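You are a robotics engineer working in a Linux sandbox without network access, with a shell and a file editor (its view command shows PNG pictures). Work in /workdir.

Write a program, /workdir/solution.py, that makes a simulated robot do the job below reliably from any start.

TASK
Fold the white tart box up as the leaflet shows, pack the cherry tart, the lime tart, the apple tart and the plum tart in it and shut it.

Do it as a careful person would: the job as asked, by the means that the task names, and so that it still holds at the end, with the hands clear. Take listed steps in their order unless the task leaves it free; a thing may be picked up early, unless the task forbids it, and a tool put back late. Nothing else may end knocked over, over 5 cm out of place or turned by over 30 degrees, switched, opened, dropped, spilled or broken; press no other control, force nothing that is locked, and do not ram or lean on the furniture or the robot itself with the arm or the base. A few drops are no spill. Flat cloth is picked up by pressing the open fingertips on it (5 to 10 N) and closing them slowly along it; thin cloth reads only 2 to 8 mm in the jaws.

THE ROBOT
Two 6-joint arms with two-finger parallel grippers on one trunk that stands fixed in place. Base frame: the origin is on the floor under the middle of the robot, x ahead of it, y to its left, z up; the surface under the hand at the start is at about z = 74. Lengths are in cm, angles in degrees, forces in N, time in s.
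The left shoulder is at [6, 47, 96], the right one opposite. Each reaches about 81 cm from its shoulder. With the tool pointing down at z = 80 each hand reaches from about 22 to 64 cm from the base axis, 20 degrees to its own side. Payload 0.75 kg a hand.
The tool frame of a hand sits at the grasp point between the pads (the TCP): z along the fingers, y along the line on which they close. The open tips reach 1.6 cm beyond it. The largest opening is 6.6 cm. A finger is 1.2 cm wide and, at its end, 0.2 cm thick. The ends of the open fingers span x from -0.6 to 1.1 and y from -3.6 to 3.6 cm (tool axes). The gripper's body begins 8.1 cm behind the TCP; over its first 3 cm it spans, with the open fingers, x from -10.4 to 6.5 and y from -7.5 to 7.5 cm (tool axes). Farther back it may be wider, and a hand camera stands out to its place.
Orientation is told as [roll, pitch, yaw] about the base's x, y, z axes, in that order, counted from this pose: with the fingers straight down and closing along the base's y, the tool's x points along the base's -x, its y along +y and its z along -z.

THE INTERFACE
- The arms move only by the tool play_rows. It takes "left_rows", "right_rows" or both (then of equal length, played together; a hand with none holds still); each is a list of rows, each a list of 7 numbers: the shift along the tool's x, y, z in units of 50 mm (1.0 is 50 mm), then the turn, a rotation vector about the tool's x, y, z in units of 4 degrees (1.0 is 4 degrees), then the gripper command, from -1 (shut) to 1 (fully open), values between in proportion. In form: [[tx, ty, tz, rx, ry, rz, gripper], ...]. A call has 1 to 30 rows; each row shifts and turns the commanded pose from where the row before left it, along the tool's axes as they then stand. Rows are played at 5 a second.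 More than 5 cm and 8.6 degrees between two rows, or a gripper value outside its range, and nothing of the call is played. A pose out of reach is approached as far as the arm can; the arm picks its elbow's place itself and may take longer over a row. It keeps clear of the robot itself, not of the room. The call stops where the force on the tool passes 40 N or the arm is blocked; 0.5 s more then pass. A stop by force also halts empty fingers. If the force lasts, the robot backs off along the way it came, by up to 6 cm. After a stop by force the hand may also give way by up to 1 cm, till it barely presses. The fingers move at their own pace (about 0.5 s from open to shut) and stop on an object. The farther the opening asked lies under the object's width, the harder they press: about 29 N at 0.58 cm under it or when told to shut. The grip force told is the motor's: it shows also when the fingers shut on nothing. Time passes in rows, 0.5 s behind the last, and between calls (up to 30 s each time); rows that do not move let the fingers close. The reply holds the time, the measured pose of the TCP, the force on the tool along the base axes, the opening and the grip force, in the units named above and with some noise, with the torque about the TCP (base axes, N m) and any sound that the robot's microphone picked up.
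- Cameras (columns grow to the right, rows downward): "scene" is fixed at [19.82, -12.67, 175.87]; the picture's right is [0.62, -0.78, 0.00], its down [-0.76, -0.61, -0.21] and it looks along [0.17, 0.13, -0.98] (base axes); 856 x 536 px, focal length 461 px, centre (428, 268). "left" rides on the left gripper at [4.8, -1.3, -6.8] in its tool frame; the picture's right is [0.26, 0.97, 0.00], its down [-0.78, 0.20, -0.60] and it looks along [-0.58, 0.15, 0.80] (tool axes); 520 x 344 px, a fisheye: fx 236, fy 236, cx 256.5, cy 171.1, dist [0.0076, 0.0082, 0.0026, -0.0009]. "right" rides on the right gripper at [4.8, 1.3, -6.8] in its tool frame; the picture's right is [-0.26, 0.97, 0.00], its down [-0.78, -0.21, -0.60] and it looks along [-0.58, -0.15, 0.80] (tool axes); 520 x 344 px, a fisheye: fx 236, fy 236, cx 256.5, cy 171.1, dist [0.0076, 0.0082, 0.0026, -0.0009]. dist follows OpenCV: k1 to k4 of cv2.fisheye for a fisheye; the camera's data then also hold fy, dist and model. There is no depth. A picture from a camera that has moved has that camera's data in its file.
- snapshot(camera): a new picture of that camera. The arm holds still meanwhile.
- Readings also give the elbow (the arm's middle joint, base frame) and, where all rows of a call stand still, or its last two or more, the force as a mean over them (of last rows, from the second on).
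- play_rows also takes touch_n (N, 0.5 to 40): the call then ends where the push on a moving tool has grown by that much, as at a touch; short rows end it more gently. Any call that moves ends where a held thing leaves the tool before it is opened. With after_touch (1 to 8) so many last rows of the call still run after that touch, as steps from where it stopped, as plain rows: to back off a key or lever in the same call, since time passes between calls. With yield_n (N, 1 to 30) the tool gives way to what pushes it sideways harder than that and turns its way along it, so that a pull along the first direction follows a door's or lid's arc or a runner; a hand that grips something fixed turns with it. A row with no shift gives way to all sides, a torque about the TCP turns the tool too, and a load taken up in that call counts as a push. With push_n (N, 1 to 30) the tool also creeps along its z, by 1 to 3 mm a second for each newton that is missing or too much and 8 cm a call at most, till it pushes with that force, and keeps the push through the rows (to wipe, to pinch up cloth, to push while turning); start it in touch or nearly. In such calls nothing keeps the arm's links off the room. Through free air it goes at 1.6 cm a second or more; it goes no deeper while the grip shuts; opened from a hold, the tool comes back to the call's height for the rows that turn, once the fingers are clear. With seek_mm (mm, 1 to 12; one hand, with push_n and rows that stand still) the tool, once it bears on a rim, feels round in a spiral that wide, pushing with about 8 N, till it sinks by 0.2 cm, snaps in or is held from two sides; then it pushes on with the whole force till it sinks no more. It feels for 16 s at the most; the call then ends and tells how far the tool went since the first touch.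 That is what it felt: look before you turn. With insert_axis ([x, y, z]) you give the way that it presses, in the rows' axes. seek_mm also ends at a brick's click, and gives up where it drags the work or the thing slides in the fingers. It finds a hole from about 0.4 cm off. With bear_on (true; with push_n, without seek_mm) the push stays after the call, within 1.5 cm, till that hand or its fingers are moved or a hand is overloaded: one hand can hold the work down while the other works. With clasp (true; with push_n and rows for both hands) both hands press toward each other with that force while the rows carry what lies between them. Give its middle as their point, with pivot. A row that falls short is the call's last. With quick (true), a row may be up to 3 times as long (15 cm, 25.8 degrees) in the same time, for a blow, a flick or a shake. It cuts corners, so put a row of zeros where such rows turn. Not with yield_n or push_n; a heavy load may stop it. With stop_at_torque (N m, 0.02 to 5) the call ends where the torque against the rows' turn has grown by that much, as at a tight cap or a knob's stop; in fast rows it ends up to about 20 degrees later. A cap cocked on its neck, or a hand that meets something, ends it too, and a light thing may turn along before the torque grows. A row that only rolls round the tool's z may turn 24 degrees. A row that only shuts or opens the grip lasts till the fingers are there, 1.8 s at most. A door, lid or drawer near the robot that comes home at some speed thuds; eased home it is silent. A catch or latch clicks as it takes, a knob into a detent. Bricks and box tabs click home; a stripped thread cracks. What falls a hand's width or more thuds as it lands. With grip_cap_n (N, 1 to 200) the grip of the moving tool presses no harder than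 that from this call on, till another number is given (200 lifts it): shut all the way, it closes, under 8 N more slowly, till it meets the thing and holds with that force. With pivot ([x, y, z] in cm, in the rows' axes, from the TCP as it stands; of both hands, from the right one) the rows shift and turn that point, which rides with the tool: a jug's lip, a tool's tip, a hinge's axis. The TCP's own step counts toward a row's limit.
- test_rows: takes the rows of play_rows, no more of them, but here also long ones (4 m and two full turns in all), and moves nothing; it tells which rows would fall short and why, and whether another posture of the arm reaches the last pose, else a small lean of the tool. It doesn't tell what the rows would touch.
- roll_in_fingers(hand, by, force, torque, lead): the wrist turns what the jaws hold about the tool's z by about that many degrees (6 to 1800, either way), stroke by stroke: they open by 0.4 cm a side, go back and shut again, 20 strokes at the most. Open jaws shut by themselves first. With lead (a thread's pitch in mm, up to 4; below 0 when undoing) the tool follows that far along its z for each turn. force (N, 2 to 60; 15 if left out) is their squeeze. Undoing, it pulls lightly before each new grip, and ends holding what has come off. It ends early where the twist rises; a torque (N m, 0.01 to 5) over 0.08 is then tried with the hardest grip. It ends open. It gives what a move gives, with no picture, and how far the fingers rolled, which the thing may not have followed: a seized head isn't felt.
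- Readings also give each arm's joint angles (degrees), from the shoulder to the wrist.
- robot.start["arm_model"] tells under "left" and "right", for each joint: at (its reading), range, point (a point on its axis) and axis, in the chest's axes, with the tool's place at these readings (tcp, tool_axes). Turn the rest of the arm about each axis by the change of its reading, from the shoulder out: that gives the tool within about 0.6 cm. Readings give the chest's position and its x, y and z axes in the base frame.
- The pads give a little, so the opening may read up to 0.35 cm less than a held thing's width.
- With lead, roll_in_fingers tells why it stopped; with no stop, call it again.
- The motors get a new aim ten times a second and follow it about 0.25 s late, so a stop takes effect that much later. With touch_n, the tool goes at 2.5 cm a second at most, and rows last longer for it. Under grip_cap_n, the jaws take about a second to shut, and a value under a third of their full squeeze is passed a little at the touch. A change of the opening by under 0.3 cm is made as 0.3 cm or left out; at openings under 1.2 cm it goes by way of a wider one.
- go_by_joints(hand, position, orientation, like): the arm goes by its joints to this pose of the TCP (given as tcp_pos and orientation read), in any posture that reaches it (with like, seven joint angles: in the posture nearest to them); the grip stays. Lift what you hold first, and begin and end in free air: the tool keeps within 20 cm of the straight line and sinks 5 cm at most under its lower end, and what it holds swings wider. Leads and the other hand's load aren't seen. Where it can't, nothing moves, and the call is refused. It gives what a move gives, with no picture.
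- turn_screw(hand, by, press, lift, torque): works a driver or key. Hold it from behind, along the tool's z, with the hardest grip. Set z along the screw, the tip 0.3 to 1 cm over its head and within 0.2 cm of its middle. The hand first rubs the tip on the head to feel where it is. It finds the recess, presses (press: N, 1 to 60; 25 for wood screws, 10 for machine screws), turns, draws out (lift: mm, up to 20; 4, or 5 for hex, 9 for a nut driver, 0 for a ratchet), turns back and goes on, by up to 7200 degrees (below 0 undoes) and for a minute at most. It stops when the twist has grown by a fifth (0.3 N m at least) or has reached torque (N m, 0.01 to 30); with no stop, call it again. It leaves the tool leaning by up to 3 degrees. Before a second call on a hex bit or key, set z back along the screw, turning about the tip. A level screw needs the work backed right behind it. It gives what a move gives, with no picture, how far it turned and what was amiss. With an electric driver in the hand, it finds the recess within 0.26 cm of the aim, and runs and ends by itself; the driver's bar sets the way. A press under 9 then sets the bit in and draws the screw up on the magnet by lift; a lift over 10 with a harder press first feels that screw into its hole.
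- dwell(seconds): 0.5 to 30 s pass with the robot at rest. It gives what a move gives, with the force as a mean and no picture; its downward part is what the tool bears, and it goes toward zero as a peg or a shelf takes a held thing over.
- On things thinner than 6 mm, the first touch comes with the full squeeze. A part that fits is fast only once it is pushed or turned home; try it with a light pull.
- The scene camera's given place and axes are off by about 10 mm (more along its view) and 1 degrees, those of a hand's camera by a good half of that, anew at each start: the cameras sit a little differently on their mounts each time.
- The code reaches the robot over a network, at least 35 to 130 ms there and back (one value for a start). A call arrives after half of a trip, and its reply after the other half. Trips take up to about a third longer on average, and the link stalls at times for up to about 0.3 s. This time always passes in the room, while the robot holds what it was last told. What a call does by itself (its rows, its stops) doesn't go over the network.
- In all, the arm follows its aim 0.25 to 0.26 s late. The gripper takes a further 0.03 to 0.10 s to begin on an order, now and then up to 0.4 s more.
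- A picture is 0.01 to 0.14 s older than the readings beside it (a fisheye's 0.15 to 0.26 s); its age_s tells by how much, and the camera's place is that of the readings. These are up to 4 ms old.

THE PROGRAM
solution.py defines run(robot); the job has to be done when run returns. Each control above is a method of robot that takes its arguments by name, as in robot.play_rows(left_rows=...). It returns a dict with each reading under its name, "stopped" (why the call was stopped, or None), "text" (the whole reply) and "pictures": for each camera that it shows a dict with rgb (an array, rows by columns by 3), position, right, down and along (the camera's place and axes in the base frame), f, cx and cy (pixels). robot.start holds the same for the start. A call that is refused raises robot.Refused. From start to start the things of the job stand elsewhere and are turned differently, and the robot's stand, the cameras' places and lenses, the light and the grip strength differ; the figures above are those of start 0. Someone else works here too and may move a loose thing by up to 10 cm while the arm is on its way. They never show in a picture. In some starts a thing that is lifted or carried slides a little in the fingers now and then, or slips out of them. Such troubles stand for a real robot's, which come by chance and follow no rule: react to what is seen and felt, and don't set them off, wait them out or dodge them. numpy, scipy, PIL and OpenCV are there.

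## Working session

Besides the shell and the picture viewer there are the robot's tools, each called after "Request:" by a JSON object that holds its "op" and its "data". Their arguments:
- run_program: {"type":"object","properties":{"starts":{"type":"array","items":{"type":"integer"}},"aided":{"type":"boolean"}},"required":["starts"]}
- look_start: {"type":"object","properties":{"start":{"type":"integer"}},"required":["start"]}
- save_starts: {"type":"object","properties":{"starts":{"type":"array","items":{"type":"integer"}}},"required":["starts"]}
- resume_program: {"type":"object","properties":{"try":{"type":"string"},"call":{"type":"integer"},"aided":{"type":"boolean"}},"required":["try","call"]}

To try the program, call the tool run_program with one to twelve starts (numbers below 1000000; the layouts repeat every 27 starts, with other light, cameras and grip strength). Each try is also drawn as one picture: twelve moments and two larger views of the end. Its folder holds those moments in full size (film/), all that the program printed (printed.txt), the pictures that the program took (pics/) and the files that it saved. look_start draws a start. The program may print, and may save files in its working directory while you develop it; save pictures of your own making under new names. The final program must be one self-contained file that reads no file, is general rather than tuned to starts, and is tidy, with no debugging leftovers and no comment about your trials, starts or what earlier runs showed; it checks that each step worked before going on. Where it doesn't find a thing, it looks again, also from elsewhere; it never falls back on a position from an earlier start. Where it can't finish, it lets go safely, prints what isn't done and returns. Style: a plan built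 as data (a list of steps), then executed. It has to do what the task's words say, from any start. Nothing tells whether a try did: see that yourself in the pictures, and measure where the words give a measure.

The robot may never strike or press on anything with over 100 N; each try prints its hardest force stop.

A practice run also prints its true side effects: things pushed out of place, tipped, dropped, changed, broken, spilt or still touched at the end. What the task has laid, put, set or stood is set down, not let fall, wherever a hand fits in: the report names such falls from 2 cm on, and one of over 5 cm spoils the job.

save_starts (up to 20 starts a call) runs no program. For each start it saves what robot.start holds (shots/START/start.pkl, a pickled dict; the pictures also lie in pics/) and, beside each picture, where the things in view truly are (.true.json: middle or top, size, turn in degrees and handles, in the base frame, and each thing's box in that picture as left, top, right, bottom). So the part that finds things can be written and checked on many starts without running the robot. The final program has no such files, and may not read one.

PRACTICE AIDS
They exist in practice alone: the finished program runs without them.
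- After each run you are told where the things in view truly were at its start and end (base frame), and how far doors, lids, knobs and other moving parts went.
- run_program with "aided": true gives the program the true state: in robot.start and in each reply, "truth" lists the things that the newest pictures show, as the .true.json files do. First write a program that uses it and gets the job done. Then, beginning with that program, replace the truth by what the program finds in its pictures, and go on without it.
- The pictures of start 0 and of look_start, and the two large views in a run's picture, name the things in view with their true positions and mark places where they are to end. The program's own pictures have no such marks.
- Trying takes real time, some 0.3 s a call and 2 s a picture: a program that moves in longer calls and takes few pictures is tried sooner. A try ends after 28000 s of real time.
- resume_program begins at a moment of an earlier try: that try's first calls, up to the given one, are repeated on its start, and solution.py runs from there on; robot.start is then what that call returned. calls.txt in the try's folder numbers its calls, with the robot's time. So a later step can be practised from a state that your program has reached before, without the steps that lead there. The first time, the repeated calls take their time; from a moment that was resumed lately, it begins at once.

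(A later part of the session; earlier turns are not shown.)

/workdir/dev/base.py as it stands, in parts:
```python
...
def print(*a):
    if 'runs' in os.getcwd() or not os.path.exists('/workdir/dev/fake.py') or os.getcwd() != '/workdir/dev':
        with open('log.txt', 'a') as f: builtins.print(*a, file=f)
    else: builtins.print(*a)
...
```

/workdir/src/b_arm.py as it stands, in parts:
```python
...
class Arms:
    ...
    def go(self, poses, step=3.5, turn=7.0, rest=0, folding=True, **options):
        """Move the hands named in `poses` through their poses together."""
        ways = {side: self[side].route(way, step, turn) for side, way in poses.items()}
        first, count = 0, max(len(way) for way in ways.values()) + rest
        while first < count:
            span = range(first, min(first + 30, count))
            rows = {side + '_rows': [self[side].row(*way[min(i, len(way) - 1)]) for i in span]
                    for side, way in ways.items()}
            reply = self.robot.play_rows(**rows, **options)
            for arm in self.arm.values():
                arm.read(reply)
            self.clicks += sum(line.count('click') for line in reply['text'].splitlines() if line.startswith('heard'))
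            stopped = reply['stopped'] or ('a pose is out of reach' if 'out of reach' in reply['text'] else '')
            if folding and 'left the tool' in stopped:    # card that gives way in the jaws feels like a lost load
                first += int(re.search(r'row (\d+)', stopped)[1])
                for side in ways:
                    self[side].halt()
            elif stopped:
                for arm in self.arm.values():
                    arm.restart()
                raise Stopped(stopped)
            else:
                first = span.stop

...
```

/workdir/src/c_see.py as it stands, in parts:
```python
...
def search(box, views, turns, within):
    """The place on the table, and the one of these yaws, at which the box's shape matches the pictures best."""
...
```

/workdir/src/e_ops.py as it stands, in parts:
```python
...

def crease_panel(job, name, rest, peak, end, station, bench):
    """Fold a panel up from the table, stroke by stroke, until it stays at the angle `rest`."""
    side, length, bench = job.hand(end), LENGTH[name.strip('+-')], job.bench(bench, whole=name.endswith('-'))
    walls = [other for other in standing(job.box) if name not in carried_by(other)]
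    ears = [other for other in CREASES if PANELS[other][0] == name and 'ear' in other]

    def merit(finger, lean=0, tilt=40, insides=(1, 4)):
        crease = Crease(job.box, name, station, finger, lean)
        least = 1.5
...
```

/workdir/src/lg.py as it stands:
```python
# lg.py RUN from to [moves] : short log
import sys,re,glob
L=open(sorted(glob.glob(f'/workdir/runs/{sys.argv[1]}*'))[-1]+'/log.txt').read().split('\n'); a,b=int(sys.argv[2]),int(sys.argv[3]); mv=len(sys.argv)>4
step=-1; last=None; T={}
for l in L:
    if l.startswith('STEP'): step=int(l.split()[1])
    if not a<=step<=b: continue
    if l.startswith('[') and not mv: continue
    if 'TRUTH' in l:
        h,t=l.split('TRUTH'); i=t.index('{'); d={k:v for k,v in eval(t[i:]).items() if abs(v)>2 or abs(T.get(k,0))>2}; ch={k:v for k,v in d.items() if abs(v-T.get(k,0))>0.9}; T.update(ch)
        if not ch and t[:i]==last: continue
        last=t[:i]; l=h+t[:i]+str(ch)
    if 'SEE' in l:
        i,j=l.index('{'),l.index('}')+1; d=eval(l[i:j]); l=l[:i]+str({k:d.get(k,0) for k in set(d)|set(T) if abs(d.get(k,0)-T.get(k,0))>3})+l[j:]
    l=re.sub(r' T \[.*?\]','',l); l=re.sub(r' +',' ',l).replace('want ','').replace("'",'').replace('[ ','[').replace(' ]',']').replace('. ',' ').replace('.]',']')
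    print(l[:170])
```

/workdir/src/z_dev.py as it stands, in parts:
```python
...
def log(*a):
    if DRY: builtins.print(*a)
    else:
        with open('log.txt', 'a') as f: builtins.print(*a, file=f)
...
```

Request:
{"op": "run_program", "data": {"starts": [0,15,16,19,21], "aided": true}}

```text
start 0: the program ran to its end; ended at 847 s after 563 calls; force stops 0; side effects: tart box lid is still touched; picture: runs/058_start0/film.png
truly, at the start (base frame, cm): white tart box middle [47.6, 12.5, 74.1], turned -176.0 degrees; cherry tart middle [43.9, 37.9, 74.9], turned -152.0 degrees; white tart box inside top [47.6, 12.4, 74.3], turned -176.0 degrees; lime tart middle [33.6, -30.4, 74.9], turned -63.0 degrees; apple tart middle [30.5, 34.5, 74.9], turned -79.0 degrees; plum tart middle [58.9, -30.3, 74.9], turned -46.0 degrees; white tart box right lid wing middle [39.5, -9.4, 74.1], turned to 0.0 degrees (shut 90.0, open 0.0); white tart box right front ear middle [36.1, 22.5, 74.1], turned to -0.0 degrees (shut 90.0, open 0.0); white tart box front wall middle [46.8, 23.2, 74.1], turned to -0.0 degrees (shut 90.0, open 0.0); white tart box wall top middle [46.6, 26.1, 74.1], turned to -0.0 degrees (shut 90.0, open 0.0); white tart box right back ear middle [37.7, 1.1, 74.1], turned to 0.0 degrees (shut 90.0, open 0.0); white tart box inner wall middle [46.4, 29.0, 74.1], turned to -0.0 degrees (shut 90.0, open 0.0); white tart box right side middle [36.9, 11.7, 74.1], turned to -0.0 degrees (shut 90.0, open 0.0); white tart box lid middle [49.1, -8.3, 74.1], turned to 0.0 degrees (shut 90.0, open 0.0); white tart box back wall middle [48.4, 1.8, 74.1], turned to -0.0 degrees (shut 90.0, open 0.0); white tart box lid flap middle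 [49.9, -18.0, 74.1], turned to 0.0 degrees (shut 90.0, open 0.0)
truly, at the end (base frame, cm): white tart box middle [42.6, 14.8, 74.1], turned 175.0 degrees; cherry tart middle [39.5, 17.4, 75.2], turned 176.0 degrees; white tart box inside top [42.6, 14.6, 74.3], turned 175.0 degrees; lime tart middle [39.3, 11.5, 75.2], turned -22.0 degrees; apple tart middle [46.8, 16.2, 75.2], turned -129.0 degrees; plum tart middle [45.8, 10.7, 75.2], turned -24.0 degrees; white tart box lid middle [41.5, 3.2, 86.3], turned to 11.9 degrees (shut 90.0, open 0.0); white tart box left lid wing middle [49.2, 4.3, 87.1], turned to 93.6 degrees (shut 90.0, open 0.0); white tart box lid flap middle [41.5, 3.2, 95.3], turned to 57.1 degrees (shut 90.0, open 0.0); white tart box right lid wing middle [34.0, 5.8, 87.1], turned to 89.4 degrees (shut 90.0, open 0.0); white tart box left back ear middle [47.9, 6.5, 77.3], turned to 91.7 degrees (shut 90.0, open 0.0); white tart box back wall middle [41.8, 5.7, 76.5], turned to 66.7 degrees (shut 90.0, open 0.0); white tart box right back ear middle [36.0, 7.7, 77.3], turned to 91.9 degrees (shut 90.0, open 0.0); white tart box left side middle [51.4, 14.0, 76.6], turned to 76.0 degrees (shut 90.0, open 0.0); white tart box right side middle [33.9, 15.6, 76.6], turned to 76.5 degrees (shut 90.0, open 0.0); white tart box inner wall middle [43.6, 24.8, 79.7], turned to 70.4 degrees (shut 90.0, open 0.0)
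truly, parts that move: white tart box right lid wing turns from 90 (shut) to 0 (open) degrees: 0 at the start, 0 to 158.4 on the way, 89.4 at the end; white tart box right front ear turns from 90 (shut) to 0 (open) degrees: -0 at the start, -25.4 to 172 on the way, 93.3 at the end; white tart box front wall turns from 90 (shut) to 0 (open) degrees: -0 at the start, -0.2 to 90.6 on the way, 41.7 at the end; white tart box wall top turns from 90 (shut) to 0 (open) degrees: -0 at the start, -0 to 58.3 on the way, 32.6 at the end; white tart box right back ear turns from 90 (shut) to 0 (open) degrees: 0 at the start, -25.3 to 172 on the way, 91.9 at the end; white tart box inner wall turns from 90 (shut) to 0 (open) degrees: -0 at the start, -0 to 123.9 on the way, 70.4 at the end; white tart box right side turns from 90 (shut) to 0 (open) degrees: -0 at the start, -0 to 145.6 on the way, 76.5 at the end; white tart box lid turns from 90 (shut) to 0 (open) degrees: 0 at the start, -0.2 to 23.4 on the way, 11.9 at the end

start 15: the program ran to its end; ended at 475 s after 282 calls; force stops 0; side effects: none; picture: runs/058_start15/film.png
truly, at the start (base frame, cm): white tart box middle [49.7, -3.7, 74.1], turned 6.0 degrees; cherry tart middle [39.1, 33.6, 74.9], turned 30.0 degrees; white tart box inside top [49.7, -3.5, 74.3], turned 6.0 degrees; lime tart middle [40.8, -38.2, 74.9], turned 103.0 degrees; apple tart middle [67.8, 30.1, 74.9], turned 135.0 degrees; plum tart middle [53.4, -34.6, 74.9], turned 103.0 degrees; white tart box left back ear middle [38.0, 5.9, 74.1], turned to 0.0 degrees (shut 90.0, open 0.0); white tart box left lid wing middle [38.0, 16.5, 74.1], turned to 0.0 degrees (shut 90.0, open 0.0); white tart box left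 front ear middle [40.1, -15.4, 74.1], turned to -0.0 degrees (shut 90.0, open 0.0); white tart box left side middle [39.0, -4.7, 74.1], turned to -0.0 degrees (shut 90.0, open 0.0); white tart box back wall middle [48.6, 7.0, 74.1], turned to -0.0 degrees (shut 90.0, open 0.0); white tart box lid middle [47.6, 17.1, 74.1], turned to 0.0 degrees (shut 90.0, open 0.0); white tart box inner wall middle [51.3, -20.1, 74.1], turned to 0.0 degrees (shut 90.0, open 0.0); white tart box wall top middle [51.0, -17.2, 74.1], turned to -0.0 degrees (shut 90.0, open 0.0); white tart box front wall middle [50.7, -14.4, 74.1], turned to -0.0 degrees (shut 90.0, open 0.0); white tart box lid flap middle [46.7, 26.8, 74.1], turned to 0.0 degrees (shut 90.0, open 0.0)
truly, at the end (base frame, cm): white tart box middle [39.2, 1.4, 74.1], turned 1.0 degrees; cherry tart middle [45.9, 37.4, 74.9], turned 29.0 degrees; white tart box inside top [39.2, 1.6, 74.3], turned 1.0 degrees; lime tart middle [40.8, -38.2, 74.9], turned 103.0 degrees; apple tart middle [67.8, 30.1, 74.9], turned 135.0 degrees; plum tart middle [53.4, -34.6, 74.9], turned 103.0 degrees; white tart box left front ear middle [33.6, -5.9, 77.1], turned to 101.8 degrees (shut 90.0, open 0.0); white tart box back wall middle [39.1, 12.1, 74.2], turned to 0.1 degrees (shut 90.0, open 0.0); white tart box right back ear middle [47.8, 12.2, 76.6], turned to -4.8 degrees (shut 90.0, open 0.0); white tart box left back ear middle [30.6, 12.0, 76.7], turned to 0.1 degrees (shut 90.0, open 0.0); white tart box right side middle [47.7, 1.5, 76.7], turned to 82.7 degrees (shut 90.0, open 0.0); white tart box left side middle [30.7, 1.3, 76.7], turned to 82.0 degrees (shut 90.0, open 0.0); white tart box front wall middle [39.3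, -9.3, 74.2], turned to 0.2 degrees (shut 90.0, open 0.0); white tart box right front ear middle [44.9, -6.2, 77.1], turned to 92.4 degrees (shut 90.0, open 0.0); white tart box wall top middle [39.4, -12.2, 74.2], turned to 0.6 degrees (shut 90.0, open 0.0); white tart box inner wall middle [39.4, -14.8, 75.3], turned to 26.1 degrees (shut 90.0, open 0.0)
truly, parts that move: white tart box left back ear turns from 90 (shut) to 0 (open) degrees: 0 at the start, -13 to 0.1 on the way, 0.1 at the end; white tart box left lid wing turns from 90 (shut) to 0 (open) degrees: 0 at the start, 0 to 0.5 on the way, 0.4 at the end; white tart box left front ear turns from 90 (shut) to 0 (open) degrees: -0 at the start, -13 to 172 on the way, 101.8 at the end; white tart box left side turns from 90 (shut) to 0 (open) degrees: -0 at the start, -0 to 140.9 on the way, 82 at the end; white tart box back wall turns from 90 (shut) to 0 (open) degrees: -0 at the start, -0.1 to 0.3 on the way, 0.1 at the end; white tart box lid turns from 90 (shut) to 0 (open) degrees: 0 at the start, -0.3 to 0.1 on the way, -0.1 at the end; white tart box inner wall turns from 90 (shut) to 0 (open) degrees: 0 at the start, 0 to 59.3 on the way, 26.1 at the end; white tart box wall top turns from 90 (shut) to 0 (open) degrees: -0 at the start, -0 to 6.6 on the way, 0.6 at the end
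FAILED the ears would not stay in

start 16: the program ran to its end; ended at 410 s after 259 calls; force stops 1, the hardest at 43 N; side effects: tart box is still touched; tart box roll is still touched; tart box inner is still touched; picture: runs/058_start16/film.png
truly, at the start (base frame, cm): white tart box middle [48.7, 0.1, 74.1], turned -170.0 degrees; cherry tart middle [42.4, 27.7, 74.9], turned 16.0 degrees; white tart box inside top [48.7, -0.1, 74.3], turned -170.0 degrees; lime tart middle [43.8, -39.7, 74.9], turned 109.0 degrees; apple tart middle [60.5, 24.3, 74.9], turned 118.0 degrees; plum tart middle [54.1, -40.0, 74.9], turned -162.0 degrees; white tart box right front ear middle [36.3, 8.8, 74.1], turned to -0.0 degrees (shut 90.0, open 0.0); white tart box inner wall middle [45.8, 16.3, 74.1], turned to -0.0 degrees (shut 90.0, open 0.0); white tart box wall top middle [46.3, 13.5, 74.1], turned to -0.0 degrees (shut 90.0, open 0.0); white tart box front wall middle [46.8, 10.7, 74.1], turned to -0.0 degrees (shut 90.0, open 0.0); white tart box right side middle [38.1, -1.7, 74.1], turned to -0.0 degrees (shut 90.0, open 0.0); white tart box right back ear middle [39.9, -12.3, 74.1], turned to 0.0 degrees (shut 90.0, open 0.0); white tart box right lid wing middle [42.8, -22.5, 74.1], turned to 0.0 degrees (shut 90.0, open 0.0); white tart box back wall middle [50.5, -10.5, 74.1], turned to -0.0 degrees (shut 90.0, open 0.0); white tart box left front ear middle [57.4, 12.5, 74.1], turned to -0.0 degrees (shut 90.0, open 0.0); white tart box lid middle [52.2, -20.5, 74.1], turned to 0.0 degrees (shut 90.0, open 0.0)
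truly, at the end (base frame, cm): white tart box middle [40.3, 2.1, 74.1], turned 179.0 degrees; cherry tart middle [42.4, 29.4, 74.9], turned 32.0 degrees; white tart box inside top [40.3, 1.9, 74.3], turned 179.0 degrees; lime tart middle [43.8, -39.7, 74.9], turned 109.0 degrees; apple tart middle [60.5, 24.3, 74.9], turned 118.0 degrees; plum tart middle [54.1, -40.0, 74.9], turned -162.0 degrees; white tart box inner wall middle [40.4, 7.3, 79.6], turned to 84.1 degrees (shut 90.0, open 0.0); white tart box wall top middle [40.4, 9.9, 79.6], turned to 10.7 degrees (shut 90.0, open 0.0); white tart box left front ear middle [46.2, 8.9, 77.1], turned to 107.7 degrees (shut 90.0, open 0.0); white tart box back wall middle [40.1, -8.6, 74.2], turned to 0.2 degrees (shut 90.0, open 0.0); white tart box left back ear middle [45.8, -5.7, 77.1], turned to 92.7 degrees (shut 90.0, open 0.0); white tart box front wall middle [40.4, 10.1, 76.7], turned to 92.7 degrees (shut 90.0, open 0.0); white tart box right back ear middle [34.4, -5.4, 77.1], turned to 93.9 degrees (shut 90.0, open 0.0); white tart box left side middle [48.8, 1.9, 76.7], turned to 80.8 degrees (shut 90.0, open 0.0); white tart box right front ear middle [34.6, 8.9, 77.1], turned to 112.3 degrees (shut 90.0, open 0.0); white tart box right side middle [31.7, 2.2, 76.7], turned to 81.9 degrees (shut 90.0, open 0.0)
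truly, parts that move: white tart box right front ear turns from 90 (shut) to 0 (open) degrees: -0 at the start, -17.5 to 172 on the way, 112.3 at the end; white tart box inner wall turns from 90 (shut) to 0 (open) degrees: -0 at the start, -0 to 84.6 on the way, 84.1 at the end; white tart box wall top turns from 90 (shut) to 0 (open) degrees: -0 at the start, -0 to 13.6 on the way, 10.7 at the end; white tart box front wall turns from 90 (shut) to 0 (open) degrees: -0 at the start, -0.3 to 93.5 on the way, 92.7 at the end; white tart box right side turns from 90 (shut) to 0 (open) degrees: -0 at the start, -0 to 142.6 on the way, 81.9 at the end; white tart box right back ear turns from 90 (shut) to 0 (open) degrees: 0 at the start, -17.5 to 172 on the way, 93.9 at the end; white tart box right lid wing turns from 90 (shut) to 0 (open) degrees: 0 at the start, 0 to 0.3 on the way, 0.3 at the end; white tart box back wall turns from 90 (shut) to 0 (open) degrees: -0 at the start, -0.1 to 0.3 on the way, 0.2 at the end
FAILED stopped in row 4 (left hand): the force on the tool passed its limit at 43 N (the readings are from after the stop); the commanded pose is now the measured one

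start 19: the program ran to its end; ended at 573 s after 390 calls; force stops 0; side effects: none; picture: runs/058_start19/film.png
truly, at the start (base frame, cm): white tart box middle [46.2, 0.7, 74.1], turned 179.0 degrees; cherry tart middle [32.0, 30.9, 74.9], turned 63.0 degrees; white tart box inside top [46.2, 0.5, 74.3], turned 179.0 degrees; lime tart middle [30.0, -32.7, 74.9], turned 111.0 degrees; apple tart middle [50.0, 27.5, 74.9], turned 12.0 degrees; plum tart middle [62.6, -31.4, 74.9], turned 45.0 degrees; white tart box right back ear middle [35.3, -9.8, 74.1], turned to 0.0 degrees (shut 90.0, open 0.0); white tart box right front ear middle [35.7, 11.7, 74.1], turned to -0.0 degrees (shut 90.0, open 0.0); white tart box right lid wing middle [36.1, -20.4, 74.1], turned to 0.0 degrees (shut 90.0, open 0.0); white tart box back wall middle [46.0, -10.0, 74.1], turned to -0.0 degrees (shut 90.0, open 0.0); white tart box right side middle [35.5, 0.9, 74.1], turned to -0.0 degrees (shut 90.0, open 0.0); white tart box lid middle [45.7, -20.2, 74.1], turned to 0.0 degrees (shut 90.0, open 0.0); white tart box inner wall middle [46.6, 17.1, 74.1], turned to 0.0 degrees (shut 90.0, open 0.0); white tart box wall top middle [46.5, 14.3, 74.1], turned to -0.0 degrees (shut 90.0, open 0.0); white tart box front wall middle [46.4, 11.4, 74.1], turned to -0.0 degrees (shut 90.0, open 0.0); white tart box lid flap middle [45.5, -30.0, 74.1], turned to 0.0 degrees (shut 90.0, open 0.0)
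truly, at the end (base frame, cm): white tart box middle [39.2, 3.5, 74.1], turned 178.0 degrees; cherry tart middle [36.2, 6.5, 75.2], turned 31.0 degrees; white tart box inside top [39.2, 3.3, 74.3], turned 178.0 degrees; lime tart middle [35.6, -0.1, 75.2], turned -157.0 degrees; apple tart middle [42.5, 6.1, 75.2], turned -3.0 degrees; plum tart middle [62.6, -31.4, 74.9], turned 45.0 degrees; white tart box inner wall middle [39.6, 13.6, 79.6], turned to 71.4 degrees (shut 90.0, open 0.0); white tart box wall top middle [39.6, 15.6, 77.8], turned to 32.7 degrees (shut 90.0, open 0.0); white tart box right front ear middle [33.8, 11.6, 77.2], turned to 88.5 degrees (shut 90.0, open 0.0); white tart box front wall middle [39.6, 13.6, 75.8], turned to 41.0 degrees (shut 90.0, open 0.0); white tart box right back ear middle [33.2, -4.0, 77.2], turned to 92.9 degrees (shut 90.0, open 0.0); white tart box right lid wing middle [28.9, -17.4, 74.2], turned to 0.5 degrees (shut 90.0, open 0.0); white tart box left front ear middle [45.1, 11.2, 77.1], turned to 88.3 degrees (shut 90.0, open 0.0); white tart box right side middle [30.6, 3.8, 76.7], turned to 79.3 degrees (shut 90.0, open 0.0); white tart box lid middle [38.6, -17.4, 74.1], turned to -0.0 degrees (shut 90.0, open 0.0); white tart box back wall middle [38.9, -7.2, 74.1], turned to 0.0 degrees (shut 90.0, open 0.0)
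truly, parts that move: white tart box right back ear turns from 90 (shut) to 0 (open) degrees: 0 at the start, -25.6 to 172 on the way, 92.9 at the end; white tart box right front ear turns from 90 (shut) to 0 (open) degrees: -0 at the start, -25.7 to 172 on the way, 88.5 at the end; white tart box right lid wing turns from 90 (shut) to 0 (open) degrees: 0 at the start, 0 to 0.5 on the way, 0.5 at the end; white tart box back wall turns from 90 (shut) to 0 (open) degrees: -0 at the start, -1.2 to 1 on the way, 0 at the end; white tart box right side turns from 90 (shut) to 0 (open) degrees: -0 at the start, -0 to 145.7 on the way, 79.3 at the end; white tart box lid turns from 90 (shut) to 0 (open) degrees: 0 at the start, -0.2 to 0 on the way, -0 at the end; white tart box inner wall turns from 90 (shut) to 0 (open) degrees: 0 at the start, 0 to 124.7 on the way, 71.4 at the end; white tart box wall top turns from 90 (shut) to 0 (open) degrees: -0 at the start, -0 to 59.3 on the way, 32.7 at the end
FAILED the apple tart is not where it was seen

start 21: the program ran to its end; ended at 568 s after 330 calls; force stops 0; side effects: none; picture: runs/058_start21/film.png
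truly, at the start (base frame, cm): white tart box middle [46.6, 4.0, 74.1], turned 151.0 degrees; cherry tart middle [38.6, 31.7, 74.9], turned 84.0 degrees; white tart box inside top [46.5, 3.9, 74.3], turned 151.0 degrees; lime tart middle [44.7, -29.5, 74.9], turned 171.0 degrees; apple tart middle [54.4, 30.4, 74.9], turned 172.0 degrees; plum tart middle [71.9, -29.2, 74.9], turned 160.0 degrees; white tart box right lid wing middle [27.8, -9.8, 74.1], turned to 0.0 degrees (shut 90.0, open 0.0); white tart box right side middle [37.3, 9.2, 74.1], turned to -0.0 degrees (shut 90.0, open 0.0); white tart box lid middle [36.4, -14.3, 74.1], turned to -0.0 degrees (shut 90.0, open 0.0); white tart box right front ear middle [42.5, 18.6, 74.1], turned to -0.0 degrees (shut 90.0, open 0.0); white tart box right back ear middle [32.1, -0.1, 74.1], turned to 0.0 degrees (shut 90.0, open 0.0); white tart box lid flap middle [31.6, -22.7, 74.1], turned to 0.0 degrees (shut 90.0, open 0.0); white tart box back wall middle [41.4, -5.3, 74.1], turned to -0.0 degrees (shut 90.0, open 0.0); white tart box left lid wing middle [44.7, -19.3, 74.1], turned to 0.0 degrees (shut 90.0, open 0.0); white tart box front wall middle [51.8, 13.4, 74.1], turned to -0.0 degrees (shut 90.0, open 0.0); white tart box wall top middle [53.3, 15.9, 74.1], turned to -0.0 degrees (shut 90.0, open 0.0)
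truly, at the end (base frame, cm): white tart box middle [39.4, -0.5, 74.1], turned -179.0 degrees; cherry tart middle [38.6, 31.7, 74.9], turned 84.0 degrees; white tart box inside top [39.4, -0.7, 74.3], turned -179.0 degrees; lime tart middle [44.7, -37.8, 74.9], turned -168.0 degrees; apple tart middle [54.4, 30.4, 74.9], turned 172.0 degrees; plum tart middle [71.9, -29.2, 74.9], turned 160.0 degrees; white tart box right front ear middle [33.7, 6.7, 77.1], turned to 101.9 degrees (shut 90.0, open 0.0); white tart box back wall middle [39.5, -11.2, 74.2], turned to 0.0 degrees (shut 90.0, open 0.0); white tart box left back ear middle [48.2, -11.1, 76.7], turned to -2.8 degrees (shut 90.0, open 0.0); white tart box right back ear middle [30.7, -11.3, 76.6], turned to -5.9 degrees (shut 90.0, open 0.0); white tart box left side middle [47.9, -0.4, 76.7], turned to 82.0 degrees (shut 90.0, open 0.0); white tart box right side middle [30.9, -0.6, 76.7], turned to 82.2 degrees (shut 90.0, open 0.0); white tart box front wall middle [39.3, 10.2, 74.2], turned to 0.4 degrees (shut 90.0, open 0.0); white tart box left front ear middle [44.9, 7.2, 77.1], turned to 92.7 degrees (shut 90.0, open 0.0); white tart box wall top middle [39.3, 13.1, 74.2], turned to -0.0 degrees (shut 90.0, open 0.0); white tart box inner wall middle [39.2, 15.7, 75.3], turned to 25.6 degrees (shut 90.0, open 0.0)
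truly, parts that move: white tart box right lid wing turns from 90 (shut) to 0 (open) degrees: 0 at the start, 0 to 0.5 on the way, 0.5 at the end; white tart box right side turns from 90 (shut) to 0 (open) degrees: -0 at the start, -0 to 144.9 on the way, 82.2 at the end; white tart box lid turns from 90 (shut) to 0 (open) degrees: -0 at the start, -0.3 to 0.1 on the way, -0.1 at the end; white tart box right front ear turns from 90 (shut) to 0 (open) degrees: -0 at the start, -23.2 to 172 on the way, 101.9 at the end; white tart box right back ear turns from 90 (shut) to 0 (open) degrees: 0 at the start, -23.2 to 0 on the way, -5.9 at the end; white tart box lid flap turns from 90 (shut) to 0 (open) degrees: 0 at the start, 0 to 0.3 on the way, 0.3 at the end; white tart box back wall turns from 90 (shut) to 0 (open) degrees: -0 at the start, -0.1 to 0.3 on the way, 0 at the end; white tart box left lid wing turns from 90 (shut) to 0 (open) degrees: 0 at the start, 0 to 0.3 on the way, 0.3 at the end
FAILED the ears would not stay in
```

```bash
cd /workdir/src; cat > st.py <<'E'
# st.py RUNPREFIX : one line per step
import sys,re,glob
for d in sorted(glob.glob(f'/workdir/runs/{sys.argv[1]}*')):
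    print('==',d.split('/')[-1]); T={}; name=None; out=''; box=''
    for l in open(d+'/log.txt'):
        if l.startswith('STEP'):
            if out: print(out[:330])
            w=l.split(); name=w[7].strip("[',") if len(w)>7 else None; out=f"{w[1]}@{w[4]} {' '.join(w[6:8]).strip(',')}:".replace("['",'').replace("'",'').replace('crease_panel ','').replace('[]','')
        elif 'TRUTH' in l:
            t=l.split('TRUTH')[1]; i=t.index('{'); T=T|{name:0}|eval(t[i:]) if name and eval(t[i:]) else T; b=eval(t[:i]); box=b or box
        elif 'SEE' in l:
            d=eval(l[l.index('{'):l.index('}')+1]); sh=float(l.split()[-1])
            if name in T or name in d: out+=f" {T.get(name,0):.0f}"+(f"(see {d.get(name,0):.0f})" if abs(d.get(name,0)-T.get(name,0))>4 else '')
            else: out+=' .'
            if sh<.55: out+=f'[share {sh}]'
        elif 'stroke' in l: w=l.split(); out+=f" <{w[2]},{w[3]}>"
        elif 'RETRY' in l or 'FAILED' in l or 'left the tool' in l: out+=' !'+l.strip()[:60] if 'left the tool' not in l else ' ~'
        elif 'heard' in l: out+=' *'+re.search(r'heard[^\'"]*',l)[0][6:46]
        elif 'ASIDE' in l: out+=' '+' '.join(l.split()[1:])
        elif 'SET' in l: out+=' set'
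    print(out[:330])
E
python3 st.py 058
```

```text
== 058_start0
0@0 find_box :
1@14 scout :
2@26 make_room : lime [ 50.5 -33.5] 0.7 set
3@43 side-: . . <0,44> 20 <0,40> 31 <0,40> 67 67 67 <-9,44> ~ 82
4@105 inner: 0 0 <0,44> 17 <0,40> 29
5@133 side+: 0 0 <0,44> 0 <0,44> 11 <0,44> 24 0(see 26) 24 <0,44> 33 <0,44> 72 <0,32> 81
6@211 fold_ears [1]: 0 0 0
7@236 fold_ears [-1]: 0 0
8@257 roll_front :
9@281 review : 0
10@284 pack cherry]: set
11@299 pack lime]: set
12@314 pack apple]: set
13@328 pack plum]: set
14@345 review : 0
15@349 flap: 0 0 <0,44> 6 <0,44> 30 <0,44> 57
16@386 wing+: 0 0 <0,44> 15 <0,44> 34 <0,44> 80 <0,44> 94
17@436 wing-: 0 0 <0,44> 0 <0,44> 0 <0,44> 25 <0,32> 33 33 33 <0,32> 61 <0,32> 85 <0,32> 91
18@525 review : 0
19@528 shut_lid :
20@561 wait :
21@563 :
== 058_start15
0@0 find_box :
1@14 scout :
2@26 make_room : cherry [46. 37.] 1.2 set
3@39 side-: . . <0,32> 0(see 12) <18,44> 0(see 26) <9,36> 0(see 31) <18,40> 0(see 64) 0(see 64) 0(see 64) <18,40> ~ 0(see 80) <18,32> 0(see 81)
4@120 inner: 0 0 <0,44> 16 <0,40> 27
5@148 side+: 0 81(see 0) <-9,44> 81(see 20) <0,44> 81(see 34) 0(see 34) 81(see 33) <-9,44> 81(see 76) <0,32> 81
6@208 fold_ears [1]: 0 0 0 !RETRY a pose is out of reach 0 0 0 !RETRY the ears would not stay in !FAILED the ears would not stay in
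== 058_start16
0@0 find_box :
1@14 scout :
2@26 make_room : cherry [42.25 29.25] 1.2 set
3@39 side-: . . <0,32> 13 <-18,44> 29 <-18,40> 40 <-18,40> ~ 74 74 74 <-18,36> 82
4@110 inner: 0 0 <0,44> 15 <0,44> 30
5@138 side+: 0 0 <0,44> 20 <0,44> 36 <0,44> ~ 76 0(see 75) 76 <0,32> 82
6@200 fold_ears [1]: 0 0 0
7@225 fold_ears [-1]: 0 0
8@246 roll_front : !FAILED stopped in row 4 (left hand): the force on the tool p
== 058_start19
0@0 find_box :
1@14 scout :
2@26 make_room : lime [ 37. -37.25] 1.2 set
3@41 side-: . . <0,44> 22 <0,44> 35 <0,40> 70 <-9,40> 83
4@91 inner: 0 0 <0,44> 15 <0,40> 26
5@119 side+: 0 0 <0,44> ~ 20 <0,44> 35 <0,44> 75 <0,32> 81
6@170 fold_ears [1]: 0 0 0
7@195 fold_ears [-1]: 0 0
8@216 roll_front : ~
9@243 review : 0
10@247 pack cherry]: set
11@262 pack lime]: set
12@276 pack apple]: set !RETRY the apple tart is not where it was set down !RETRY the apple tart is not where it was seen !FAILED the apple tart is not where it was seen
== 058_start21
0@0 find_box :
1@14 scout :
2@26 make_room : lime [ 44.5 -37. ] 1.2 set
3@41 side-: . . . <0,32> 13 <-18,44> 28 <-9,36> 33 <-18,40> 66 66 66 <-18,40> ~ 82
4@116 inner: 0 0 <0,44> 15 <0,40> 28
5@144 side+: 0 0 <0,44> 13 <0,44> 27 <0,44> 39 0(see 40) 39 <0,44> 76 <0,32> 78 <0,32> 83
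6@224 fold_ears [1]: 0 0 0 !RETRY a pose is out of reach 0 !RETRY a pose is out of reach 0 0 0 !RETRY a pose is out of reach 0 0 0 !RETRY the ears would not stay in !FAILED the ears would not stay in
```

```bash
cd /workdir/src; for s in 0 19 16; do python3 lg.py 058_start$s 8 9 1 | cut -c1-160; done
```

```text
STEP 8 after call 257 t=383 roll_front []
[258] t=385 l [-12.38 29.17 21.6] off [0.06 0.02 0.24] r [-0.1 -0.1 0.3] F [4 -2 1] w 6.59 gf 0.0
[259] t=389 r [-0 -5.5 2] off [-0.22 -0.08 -0.05] r [-0.4 0 0.4] F [1 -0 2] w 0.97 gf 0.0
[260] t=391 r [-0 -5.5 0.3] off [-0.32 -0.23 -0.03] r [-0.8 -0.1 1.2] F [-4 -3 17] w 0.86 gf 0.0
[261] t=394 l [3.4 22 6] off [0.08 -0.04 0.03] r [0.2 -0 -0] F [-4 2 2] w 0.0 gf 6.4
[262] t=397 l [3.4 16.03 3.83] off [0.26 0.04 0.14] r [-0.5 0.5 1] F [6 -1 -4] w 0.0 gf 6.2
 [263] right ([38.9, 2.2, 74.1], 0.0, 0) {front: 9.3, rim: 5.6, inner: 42.9, side+: 81.5, side-: 82.5, front ear+: 93.4, front ear-: 93.4, back ear+: 91.8, back
[264] t=400 l [3.4 6.64 8.72] off [0.13 -0.22 0.28] r [-0.4 0.2 0.6] F [-5 4 2] w 5.03 gf 0.1
 [265] right ([38.9, 2.2, 74.1], 0.0, 0) {front: 74.7, rim: 8.8, inner: 51.3}
[266] t=401 l [3.4 4.1 5.4] off [0.18 0.18 -0.15] r [-0.1 0.3 0.4] F [-3 3 3] w 4.8 gf 0.9
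 [267] right ([38.9, 2.2, 74.1], 0.0, 0) {front: 87.9, rim: 12.9, inner: 90.2}
[268] t=404 l [3.4 6 2] off [0.23 -0.35 0.99] r [-0.5 -0.7 0.3] F [-4 6 16] w 2.73 gf 14.0
 [269] right ([38.9, 2.2, 74.1], 0.0, 0) {front: 89.7, rim: 22.8, inner: 119.4, side+: 85.0, side-: 85.2, front ear+: 89.6, front ear-: 89.6}
[270] t=406 l [3.4 7.3 1.3] off [0.24 -0.13 1.06] r [-0.4 -0.5 0.1] F [-3 3 19] w 1.01 gf 14.8
 [271] right ([38.9, 2.2, 74.1], 0.0, 0) {rim: 52.6, inner: 123.9, side+: 87.3, side-: 87.3}
[272] t=413 l [3.4 7.3 1.5] off [-0.11 0.39 -0.17] r [0.7 0.3 -0.1] F [1 -2 -0] w 1.01 gf 4.1
[272] t=413 r [-5.5 7.6 8] off [-0.51 0.09 0.07] r [-0.2 0.2 0.9] F [-3 -9 2] w 0.0 gf 9.0
[273] t=414 r [-5.5 7.6 5.6] off [-0.92 -0.82 -1.38] r [-1.7 1.7 -0.4] F [1 -2 8] w 0.0 gf 8.8
 [274] right ([38.7, 2.7, 74.2], -1.0, 1) {rim: 57.8, inner: 120.0}
[275] t=416 r [-5.5 7.6 5.6] off [-0.94 -0.8 -1.44] r [-1.4 2.1 -0.6] F [2 3 17] w 0.0 gf 8.7
[277] t=418 r [-5.5 7.6 5.6] off [-0.97 -0.82 -1.5] r [-0.9 2.8 -1.1] F [2 2 22] w 0.0 gf 8.7
[279] t=419 r [-5.5 7.6 5.6] off [-1 -0.83 -1.54] r [-0.7 3.1 -1.5] F [2 2 29] w 0.0 gf 8.8
 [280] right ([38.7, 2.7, 74.3], -1.0, 1) {}
[281] t=422 r [-5 -4 12] off [-0.36 0.03 -0.08] r [-0.7 0.1 1] F [3 6 -1] w 0.0 gf 8.5
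[281] t=422 l [3.4 6.5 9] off [0.13 0.22 -0.37] r [0.3 0.1 0.1] F [0 -0 -4] w 2.73 gf 1.6
STEP 9 after call 281 t=422 review []
[282] t=426 l [-2 10.34 14.74] off [0.11 0.17 -0.04] r [0.2 0 0.5] F [5 -4 -0] w 6.59 gf 0.0
[282] t=426 r [-2 -10.34 14.74] off [-0.15 -0.04 0.25] r [-0.2 -0.1 0.8] F [-5 -5 -0] w 6.59 gf 0.0
 [283] left ([39.1, 4.0, 74.1], -1.0, 0) {front: 52.1, rim: 31.6, inner: 70.7, side-: 82.6, front ear+: 88.4, front ear-: 88.3}
 SEE [39.37 3.58 -0.91] {side+: 81.7, front: 90.7, front ear+: 93.7, front ear-: 93.3, inner: 90.0, rim: 90.0} 0.67
STEP 8 after call 216 t=344 roll_front []
[217] t=347 l [-12.26 29.2 21.6] off [0.1 -0.07 -0.02] r [-0.1 -0.1 -0.1] F [4 -3 -0] w 6.6 gf 0.0
[218] t=351 r [-0 -5.5 2] off [-0.27 0.07 -0.21] r [-0.2 -0.1 0.9] F [1 1 2] w 0.9 gf 0.0
[219] t=352 r [-0 -5.5 0.3] off [-0.28 -0.04 0.14] r [-0.4 -0.3 1.5] F [-3 -4 21] w 0.81 gf 0.1
[220] t=356 l [3.4 22 6] off [-0.2 -0.12 -0.02] r [0.2 0.1 -0.2] F [-4 -0 2] w 0.0 gf 3.8
[221] t=359 l [3.4 16.03 3.83] off [0.31 -0.01 0.1] r [-0.1 0 0.8] F [6 -1 -4] w 0.0 gf 3.4
 [222] right ([39.1, 1.6, 74.1], -1.0, 0) {front: 9.2, rim: 7.0, inner: 42.5, side+: 81.4, side-: 83.4, front ear+: 92.7, front ear-: 93.6, back ear+: 92.4, bac
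[223] t=361 l [3.4 6.64 8.72] off [0.1 -0.14 0.16] r [-0.6 0.1 -0.1] F [-6 5 2] w 5.04 gf 0.0
 [224] right ([39.1, 1.6, 74.1], -1.0, 0) {front: 78.2, rim: 9.6, inner: 45.9}
[225] t=363 l [3.4 4.1 5.4] off [0.12 0.06 -0.12] r [-0 0.2 -0.1] F [-4 5 4] w 4.8 gf 1.0
 [226] right ([39.1, 1.6, 74.1], -1.0, 0) {front: 89.8, rim: 14.0, inner: 88.8}
[227] t=365 l [3.4 6 2] off [0.16 -0.51 1.29] r [-0.9 -0.6 0.1] F [-9 9 20] w 2.97 gf 30.3
 [228] right ([39.1, 1.6, 74.1], -1.0, 0) {rim: 23.0, inner: 114.3, side+: 84.0, side-: 84.5, front ear+: 89.5, front ear-: 89.6}
[229] t=368 l [3.4 7.3 1.3] off [0.19 -0.55 1.79] r [-0.9 -1 -0.2] F [-3 1 21] w 1.89 gf 24.2
 [230] right ([39.1, 1.6, 74.1], -1.0, 0) {rim: 37.1, inner: 120.2, side+: 86.2, side-: 86.3}
[231] t=370 l [3.4 5.81 2] off [-0.06 0.01 -0.05] r [0.3 0.2 -0.2] F [-5 7 -0] w 2.31 gf 6.2
[232] t=372 l [3.4 7.3 1.3] off [0.11 -0.06 0.49] r [-0.1 -0.6 -0.3] F [3 -4 6] w 0.81 gf 32.4
 [233] right ([39.2, 1.5, 74.1], -1.0, 0) {rim: 57.9, inner: 121.5, side+: 87.6, side-: 87.6}
[234] t=378 l [3.4 7.3 1.5] off [-0.07 0.11 0.14] r [0.1 -0.1 -0.3] F [2 -2 -0] w 0.96 gf 5.2
[234] t=378 r [-5.5 7.6 8] off [-0.37 -0 0.13] r [0.4 -0.2 0.6] F [-2 -8 2] w 0.0 gf 25.8
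 !! [stopped in row 5 (left hand): the held thing left the tool; the commanded pose is now the measured one]
[235] t=380 r [-5.5 7.6 5.6] off [-0.79 -0.78 -0.96] r [-1.4 1.3 -0.2] F [-1 -3 0] w 0.0 gf 25.6
 [236] right ([39.0, 1.8, 74.3], -1.0, 1) {rim: 59.0, inner: 120.4}
[237] t=382 r [-5.5 7.6 5.6] off [-0.76 -0.78 -1] r [-0.7 1.8 -1.2] F [-3 -7 23] w 0.0 gf 25.3
[239] t=384 r [-5.5 7.6 5.6] off [-0.74 -0.77 -1.02] r [-0.5 2.3 -1.5] F [-2 -7 28] w 0.0 gf 25.2
 [240] right ([39.0, 1.8, 74.2], -1.0, 1) {}
[241] t=386 r [-5.5 7.6 5.6] off [-0.74 -0.8 -1.04] r [-0.3 2.7 -2] F [-0 -3 34] w 0.0 gf 25.4
 [242] right ([39.0, 1.8, 74.2], -1.0, 0) {}
[243] t=389 r [-5 -4 12] off [-0.2 -0 -0.23] r [-0.1 0.3 0] F [2 6 -2] w 0.0 gf 25.6
[243] t=389 l [3.4 6.5 9] off [-0.17 0.24 -0.46] r [0.3 -0 -0.4] F [-0 1 -4] w 2.7 gf 1.8
STEP 9 after call 243 t=389 review []
[244] t=392 l [-2 10.34 14.74] off [-0.08 -0.04 -0.12] r [-0 -0.1 -0.1] F [5 -6 0] w 6.6 gf 0.0
[244] t=392 r [-2 -10.34 14.74] off [0.1 0.08 -0.1] r [-0 -0.2 0.1] F [-3 -3 0] w 6.6 gf 0.1
 [246] left ([39.1, 3.2, 74.1], -1.0, 0) {front: 52.1, rim: 32.1, inner: 71.5, side-: 83.6, front ear+: 88.3, front ear-: 88.5}
 SEE [39.23 3.49 -1.07] {rim: 90.0, front ear-: 94.3, front: 90.7, inner: 90.0, front ear+: 94.8, side+: 81.2} 0.68
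STEP 8 after call 246 t=387 roll_front []
[247] t=390 l [-13.31 29.02 21.6] off [0.03 -0.05 0.26] r [-0.5 -0.3 -0.3] F [4 -4 1] w 6.58 gf 0.0
[248] t=394 r [0 -5.5 2] off [-0.23 0.02 -0.22] r [-0.3 0.3 0.3] F [-0 1 2] w 1.03 gf 0.1
[249] t=396 r [0 -5.5 0.3] off [-0.23 0.01 0.11] r [-0.4 0.2 0.8] F [-5 -5 23] w 0.95 gf 0.0
[250] t=399 l [3.4 22 6] off [-0.13 -0.01 0.01] r [-0.1 0.1 -0.4] F [-5 1 3] w 0.03 gf 0.1
[251] t=402 l [3.4 16.03 3.83] off [0.17 0.11 0.09] r [-0.2 0.5 0.4] F [5 0 -4] w 0.01 gf 0.0
 [252] right ([40.2, 2.1, 74.1], -1.0, 0) {front: 9.2, rim: 6.0, inner: 44.0, side+: 82.3, side-: 82.6, front ear+: 92.8, front ear-: 93.5, back ear+: 92.7, bac
[253] t=405 l [3.4 6.64 8.72] off [0.04 -0.03 0.33] r [-0.7 0.3 0.2] F [-4 5 2] w 5.05 gf 0.0
 [254] right ([40.2, 2.1, 74.1], -1.0, 0) {front: 73.6, rim: 9.6, inner: 52.6}
[255] t=407 l [3.4 4.1 5.4] off [0.08 -0.18 0.48] r [-0.8 -0 -0.1] F [-4 4 8] w 4.74 gf 1.1
 [256] right ([40.2, 2.1, 74.1], -1.0, 0) {front: 93.3, rim: 13.6, inner: 75.8, side+: 78.7, side-: 81.4, front ear+: 108.3, front ear-: 115.6}
[257] t=409 l [3.4 6 2] off [0.22 -1.24 3.54] r [-3 -1.2 0] F [-17 16 31] w 3.98 gf 33.6
 [258] right ([40.2, 2.1, 74.1], -1.0, 0) {rim: 8.9, inner: 84.6, side+: 80.0, front ear-: 118.0}
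 !! [stopped in row 4 (left hand): the force on the tool passed its limit at 43 N (the readings are from after the stop); the commanded pose is now the measured
[259] t=410 l [3.4 7.3 1.3] off [0.29 -1.78 4.23] r [-2.8 -1.6 -0.1] F [1 1 0] w 4.06 gf 3.9
FAILED stopped in row 4 (left hand): the force on the tool passed its limit at 43 N (the readings are from after the stop); the commanded pose is now the measur
```

```bash
cd /workdir/src; python3 lg.py 048_start19 10 11 1 | cut -c1-160 | head -50;  python3 lg.py 049_start19 10 11 1 | cut -c1-160 | head -30
```

```text
STEP 10 after call 170 t=326 roll_front []
[171] t=330 l [0.45 16.62 10.4] off [-0.14 -0.04 -0.1] r [0.1 0.1 -0] F [-5 2 2] w 6.57 gf 0.0
[172] t=334 l [0 10.34 5.57] off [0.18 -0.18 0.23] r [-0.7 -0.2 0.7] F [-1 6 3] w 6.57 gf 0.1
[173] t=337 l [3 13.02 1.27] off [-0.24 -0.01 -0.1] r [-0.1 0 0.1] F [-5 3 2] w 6.57 gf 0.1
[174] t=338 l [3 8.88 4.29] off [-0.3 -0.27 -0.09] r [-0.5 0.3 0.7] F [-6 7 1] w 6.6 gf 1.5
 [175] right ([38.1, -1.0, 74.1], -5.0, 0) {front: 86.3, rim: 3.0, inner: 64.5, side+: 81.0, side-: 85.2, front ear+: 90.1, front ear-: 93.5, back ear+: 92.1, b
[176] t=340 l [3 4.4 3.6] off [0.18 0.04 0.46] r [-0.3 -0.4 0.1] F [-6 5 10] w 4.11 gf 0.2
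[177] t=342 l [3 6 2] off [0.21 -0.54 1.31] r [-1.2 -0.9 -0] F [-6 6 18] w 3.39 gf 27.4
 [178] right ([38.1, -1.0, 74.1], -5.0, 0) {front: 89.5, rim: 19.7, inner: 112.3, side+: 83.2, front ear-: 90.9}
[179] t=344 l [3 7.3 1.3] off [0.23 -0.44 1.94] r [-0.8 -1.4 -0.1] F [-2 0 22] w 2.04 gf 29.3
 [180] right ([38.1, -1.0, 74.1], -5.0, 0) {rim: 32.3, inner: 118.9, side+: 85.7, front ear-: 89.6}
[181] t=346 l [3 5.66 2] off [-0.09 0.12 -0.15] r [0.3 0.2 0.2] F [-7 7 1] w 2.67 gf 3.4
[182] t=348 l [3 7.3 1.3] off [-0.05 0.16 0.43] r [0.3 -0.2 0.1] F [1 -2 8] w 0.81 gf 30.5
 [183] right ([38.1, -1.0, 74.1], -5.0, 0) {front: 90.5, rim: 57.8, inner: 121.5, side+: 87.6, side-: 87.6}
[184] t=350 l [3 7.3 1.5] off [-0.05 0.17 0.23] r [0.2 -0.3 0] F [2 -3 2] w 0.81 gf 30.8
STEP 11 after call 184 t=350 top []
 !!GAP 185 [1.2 9]
 !! [right hand out of reach, approached as far as the arm can: row 10 (row 10: the arm would meet the other arm; short by 0.6 cm and 6.0 degrees)]
[185] t=352 r [-5.5 7.75 8] off [2.07 -10.24 -0.33] r [13.5 24.6 -39.1] F [-3 -3 -1] w 0.0 gf 21.0
FAILED a pose is out of reach

STEP 11 after call 184 t=350 top []
[185] t=355 r [-5.5 7.75 8] off [0 0.03 0.19] r [0.1 -0.1 -0.2] F [-2 -8 1] w 0.0 gf 21.8
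 [186] right ([38.1, -1.0, 74.2], -5.0, 0) {front: 90.5, rim: 59.2, inner: 120.2, side+: 87.8, side-: 87.8, front ear+: 90.0, front ear-: 90.0, back ear+: 92.0,
[187] t=357 l [3 7.3 1.5] off [-0.04 0.15 0.18] r [0.1 -0.4 0] F [5 -5 2] w 1.02 gf 4.5
 [188] right ([38.1, -0.9, 74.1], -5.0, 0) {rim: 56.9}
[189] t=359 r [-5.5 7.75 5.6] off [-0.21 -0.02 0.16] r [0.1 0 -0.1] F [0 -1 8] w 0.0 gf 22.0
 [190] right ([38.1, -0.9, 74.3], -5.0, 1) {rim: 58.0}
[191] t=360 r [-5.5 7.75 5.6] off [-0.2 -0.02 0.13] r [0.4 0.4 -0.4] F [1 -0 15] w 0.0 gf 21.9
 [192] right ([38.1, -0.9, 74.3], -5.0, 1) {rim: 59.6, inner: 119.0}
 !! [heard: click, click]
[193] t=362 r [-5.5 7.75 5.6] off [-0.16 -0.2 -0.07] r [0.3 0.9 -0.8] F [1 -1 21] w 0.0 gf 21.5
 [194] right ([38.1, -0.9, 74.2], -5.0, 0) {rim: 80.4, inner: 100.0, side+: 88.8, side-: 88.8}
[195] t=364 r [-5.5 7.75 5.6] off [-0.16 -0.26 -0.1] r [0.3 1.2 -1.1] F [1 1 27] w 0.0 gf 21.9
 [196] right ([38.1, -0.9, 74.2], -5.0, 0) {rim: 83.6, inner: 96.9}
[197] t=366 r [-5.5 7.75 5.6] off [-0.17 -0.32 -0.14] r [0.5 1.6 -1.6] F [3 6 32] w 0.0 gf 22.1
 [198] right ([38.1, -0.9, 74.2], -5.0, 0) {rim: 89.7, inner: 90.8}
[199] t=367 l [3 7.3 1.5] off [-0.07 0.28 0.08] r [0.1 -0.4 0.2] F [-1 1 -0] w 0.84 gf 31.8
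[201] t=368 l [3 6.5 1.5] off [-0.15 0.37 0.08] r [0.4 -0.1 0.2] F [0 -0 -1] w 2.64 gf 0.2
 [202] right ([38.1, -0.9, 74.2], -5.0, 0) {rim: 92.3, inner: 88.1}
[203] t=370 r [-5.5 7.75 8] off [0.03 -0.1 -0.25] r [-0.2 0.2 0.1] F [0 0 -2] w 0.0 gf 22.0
 [204] right ([38.1, -0.9, 74.2], -5.0, 0) {front: 89.4}
```

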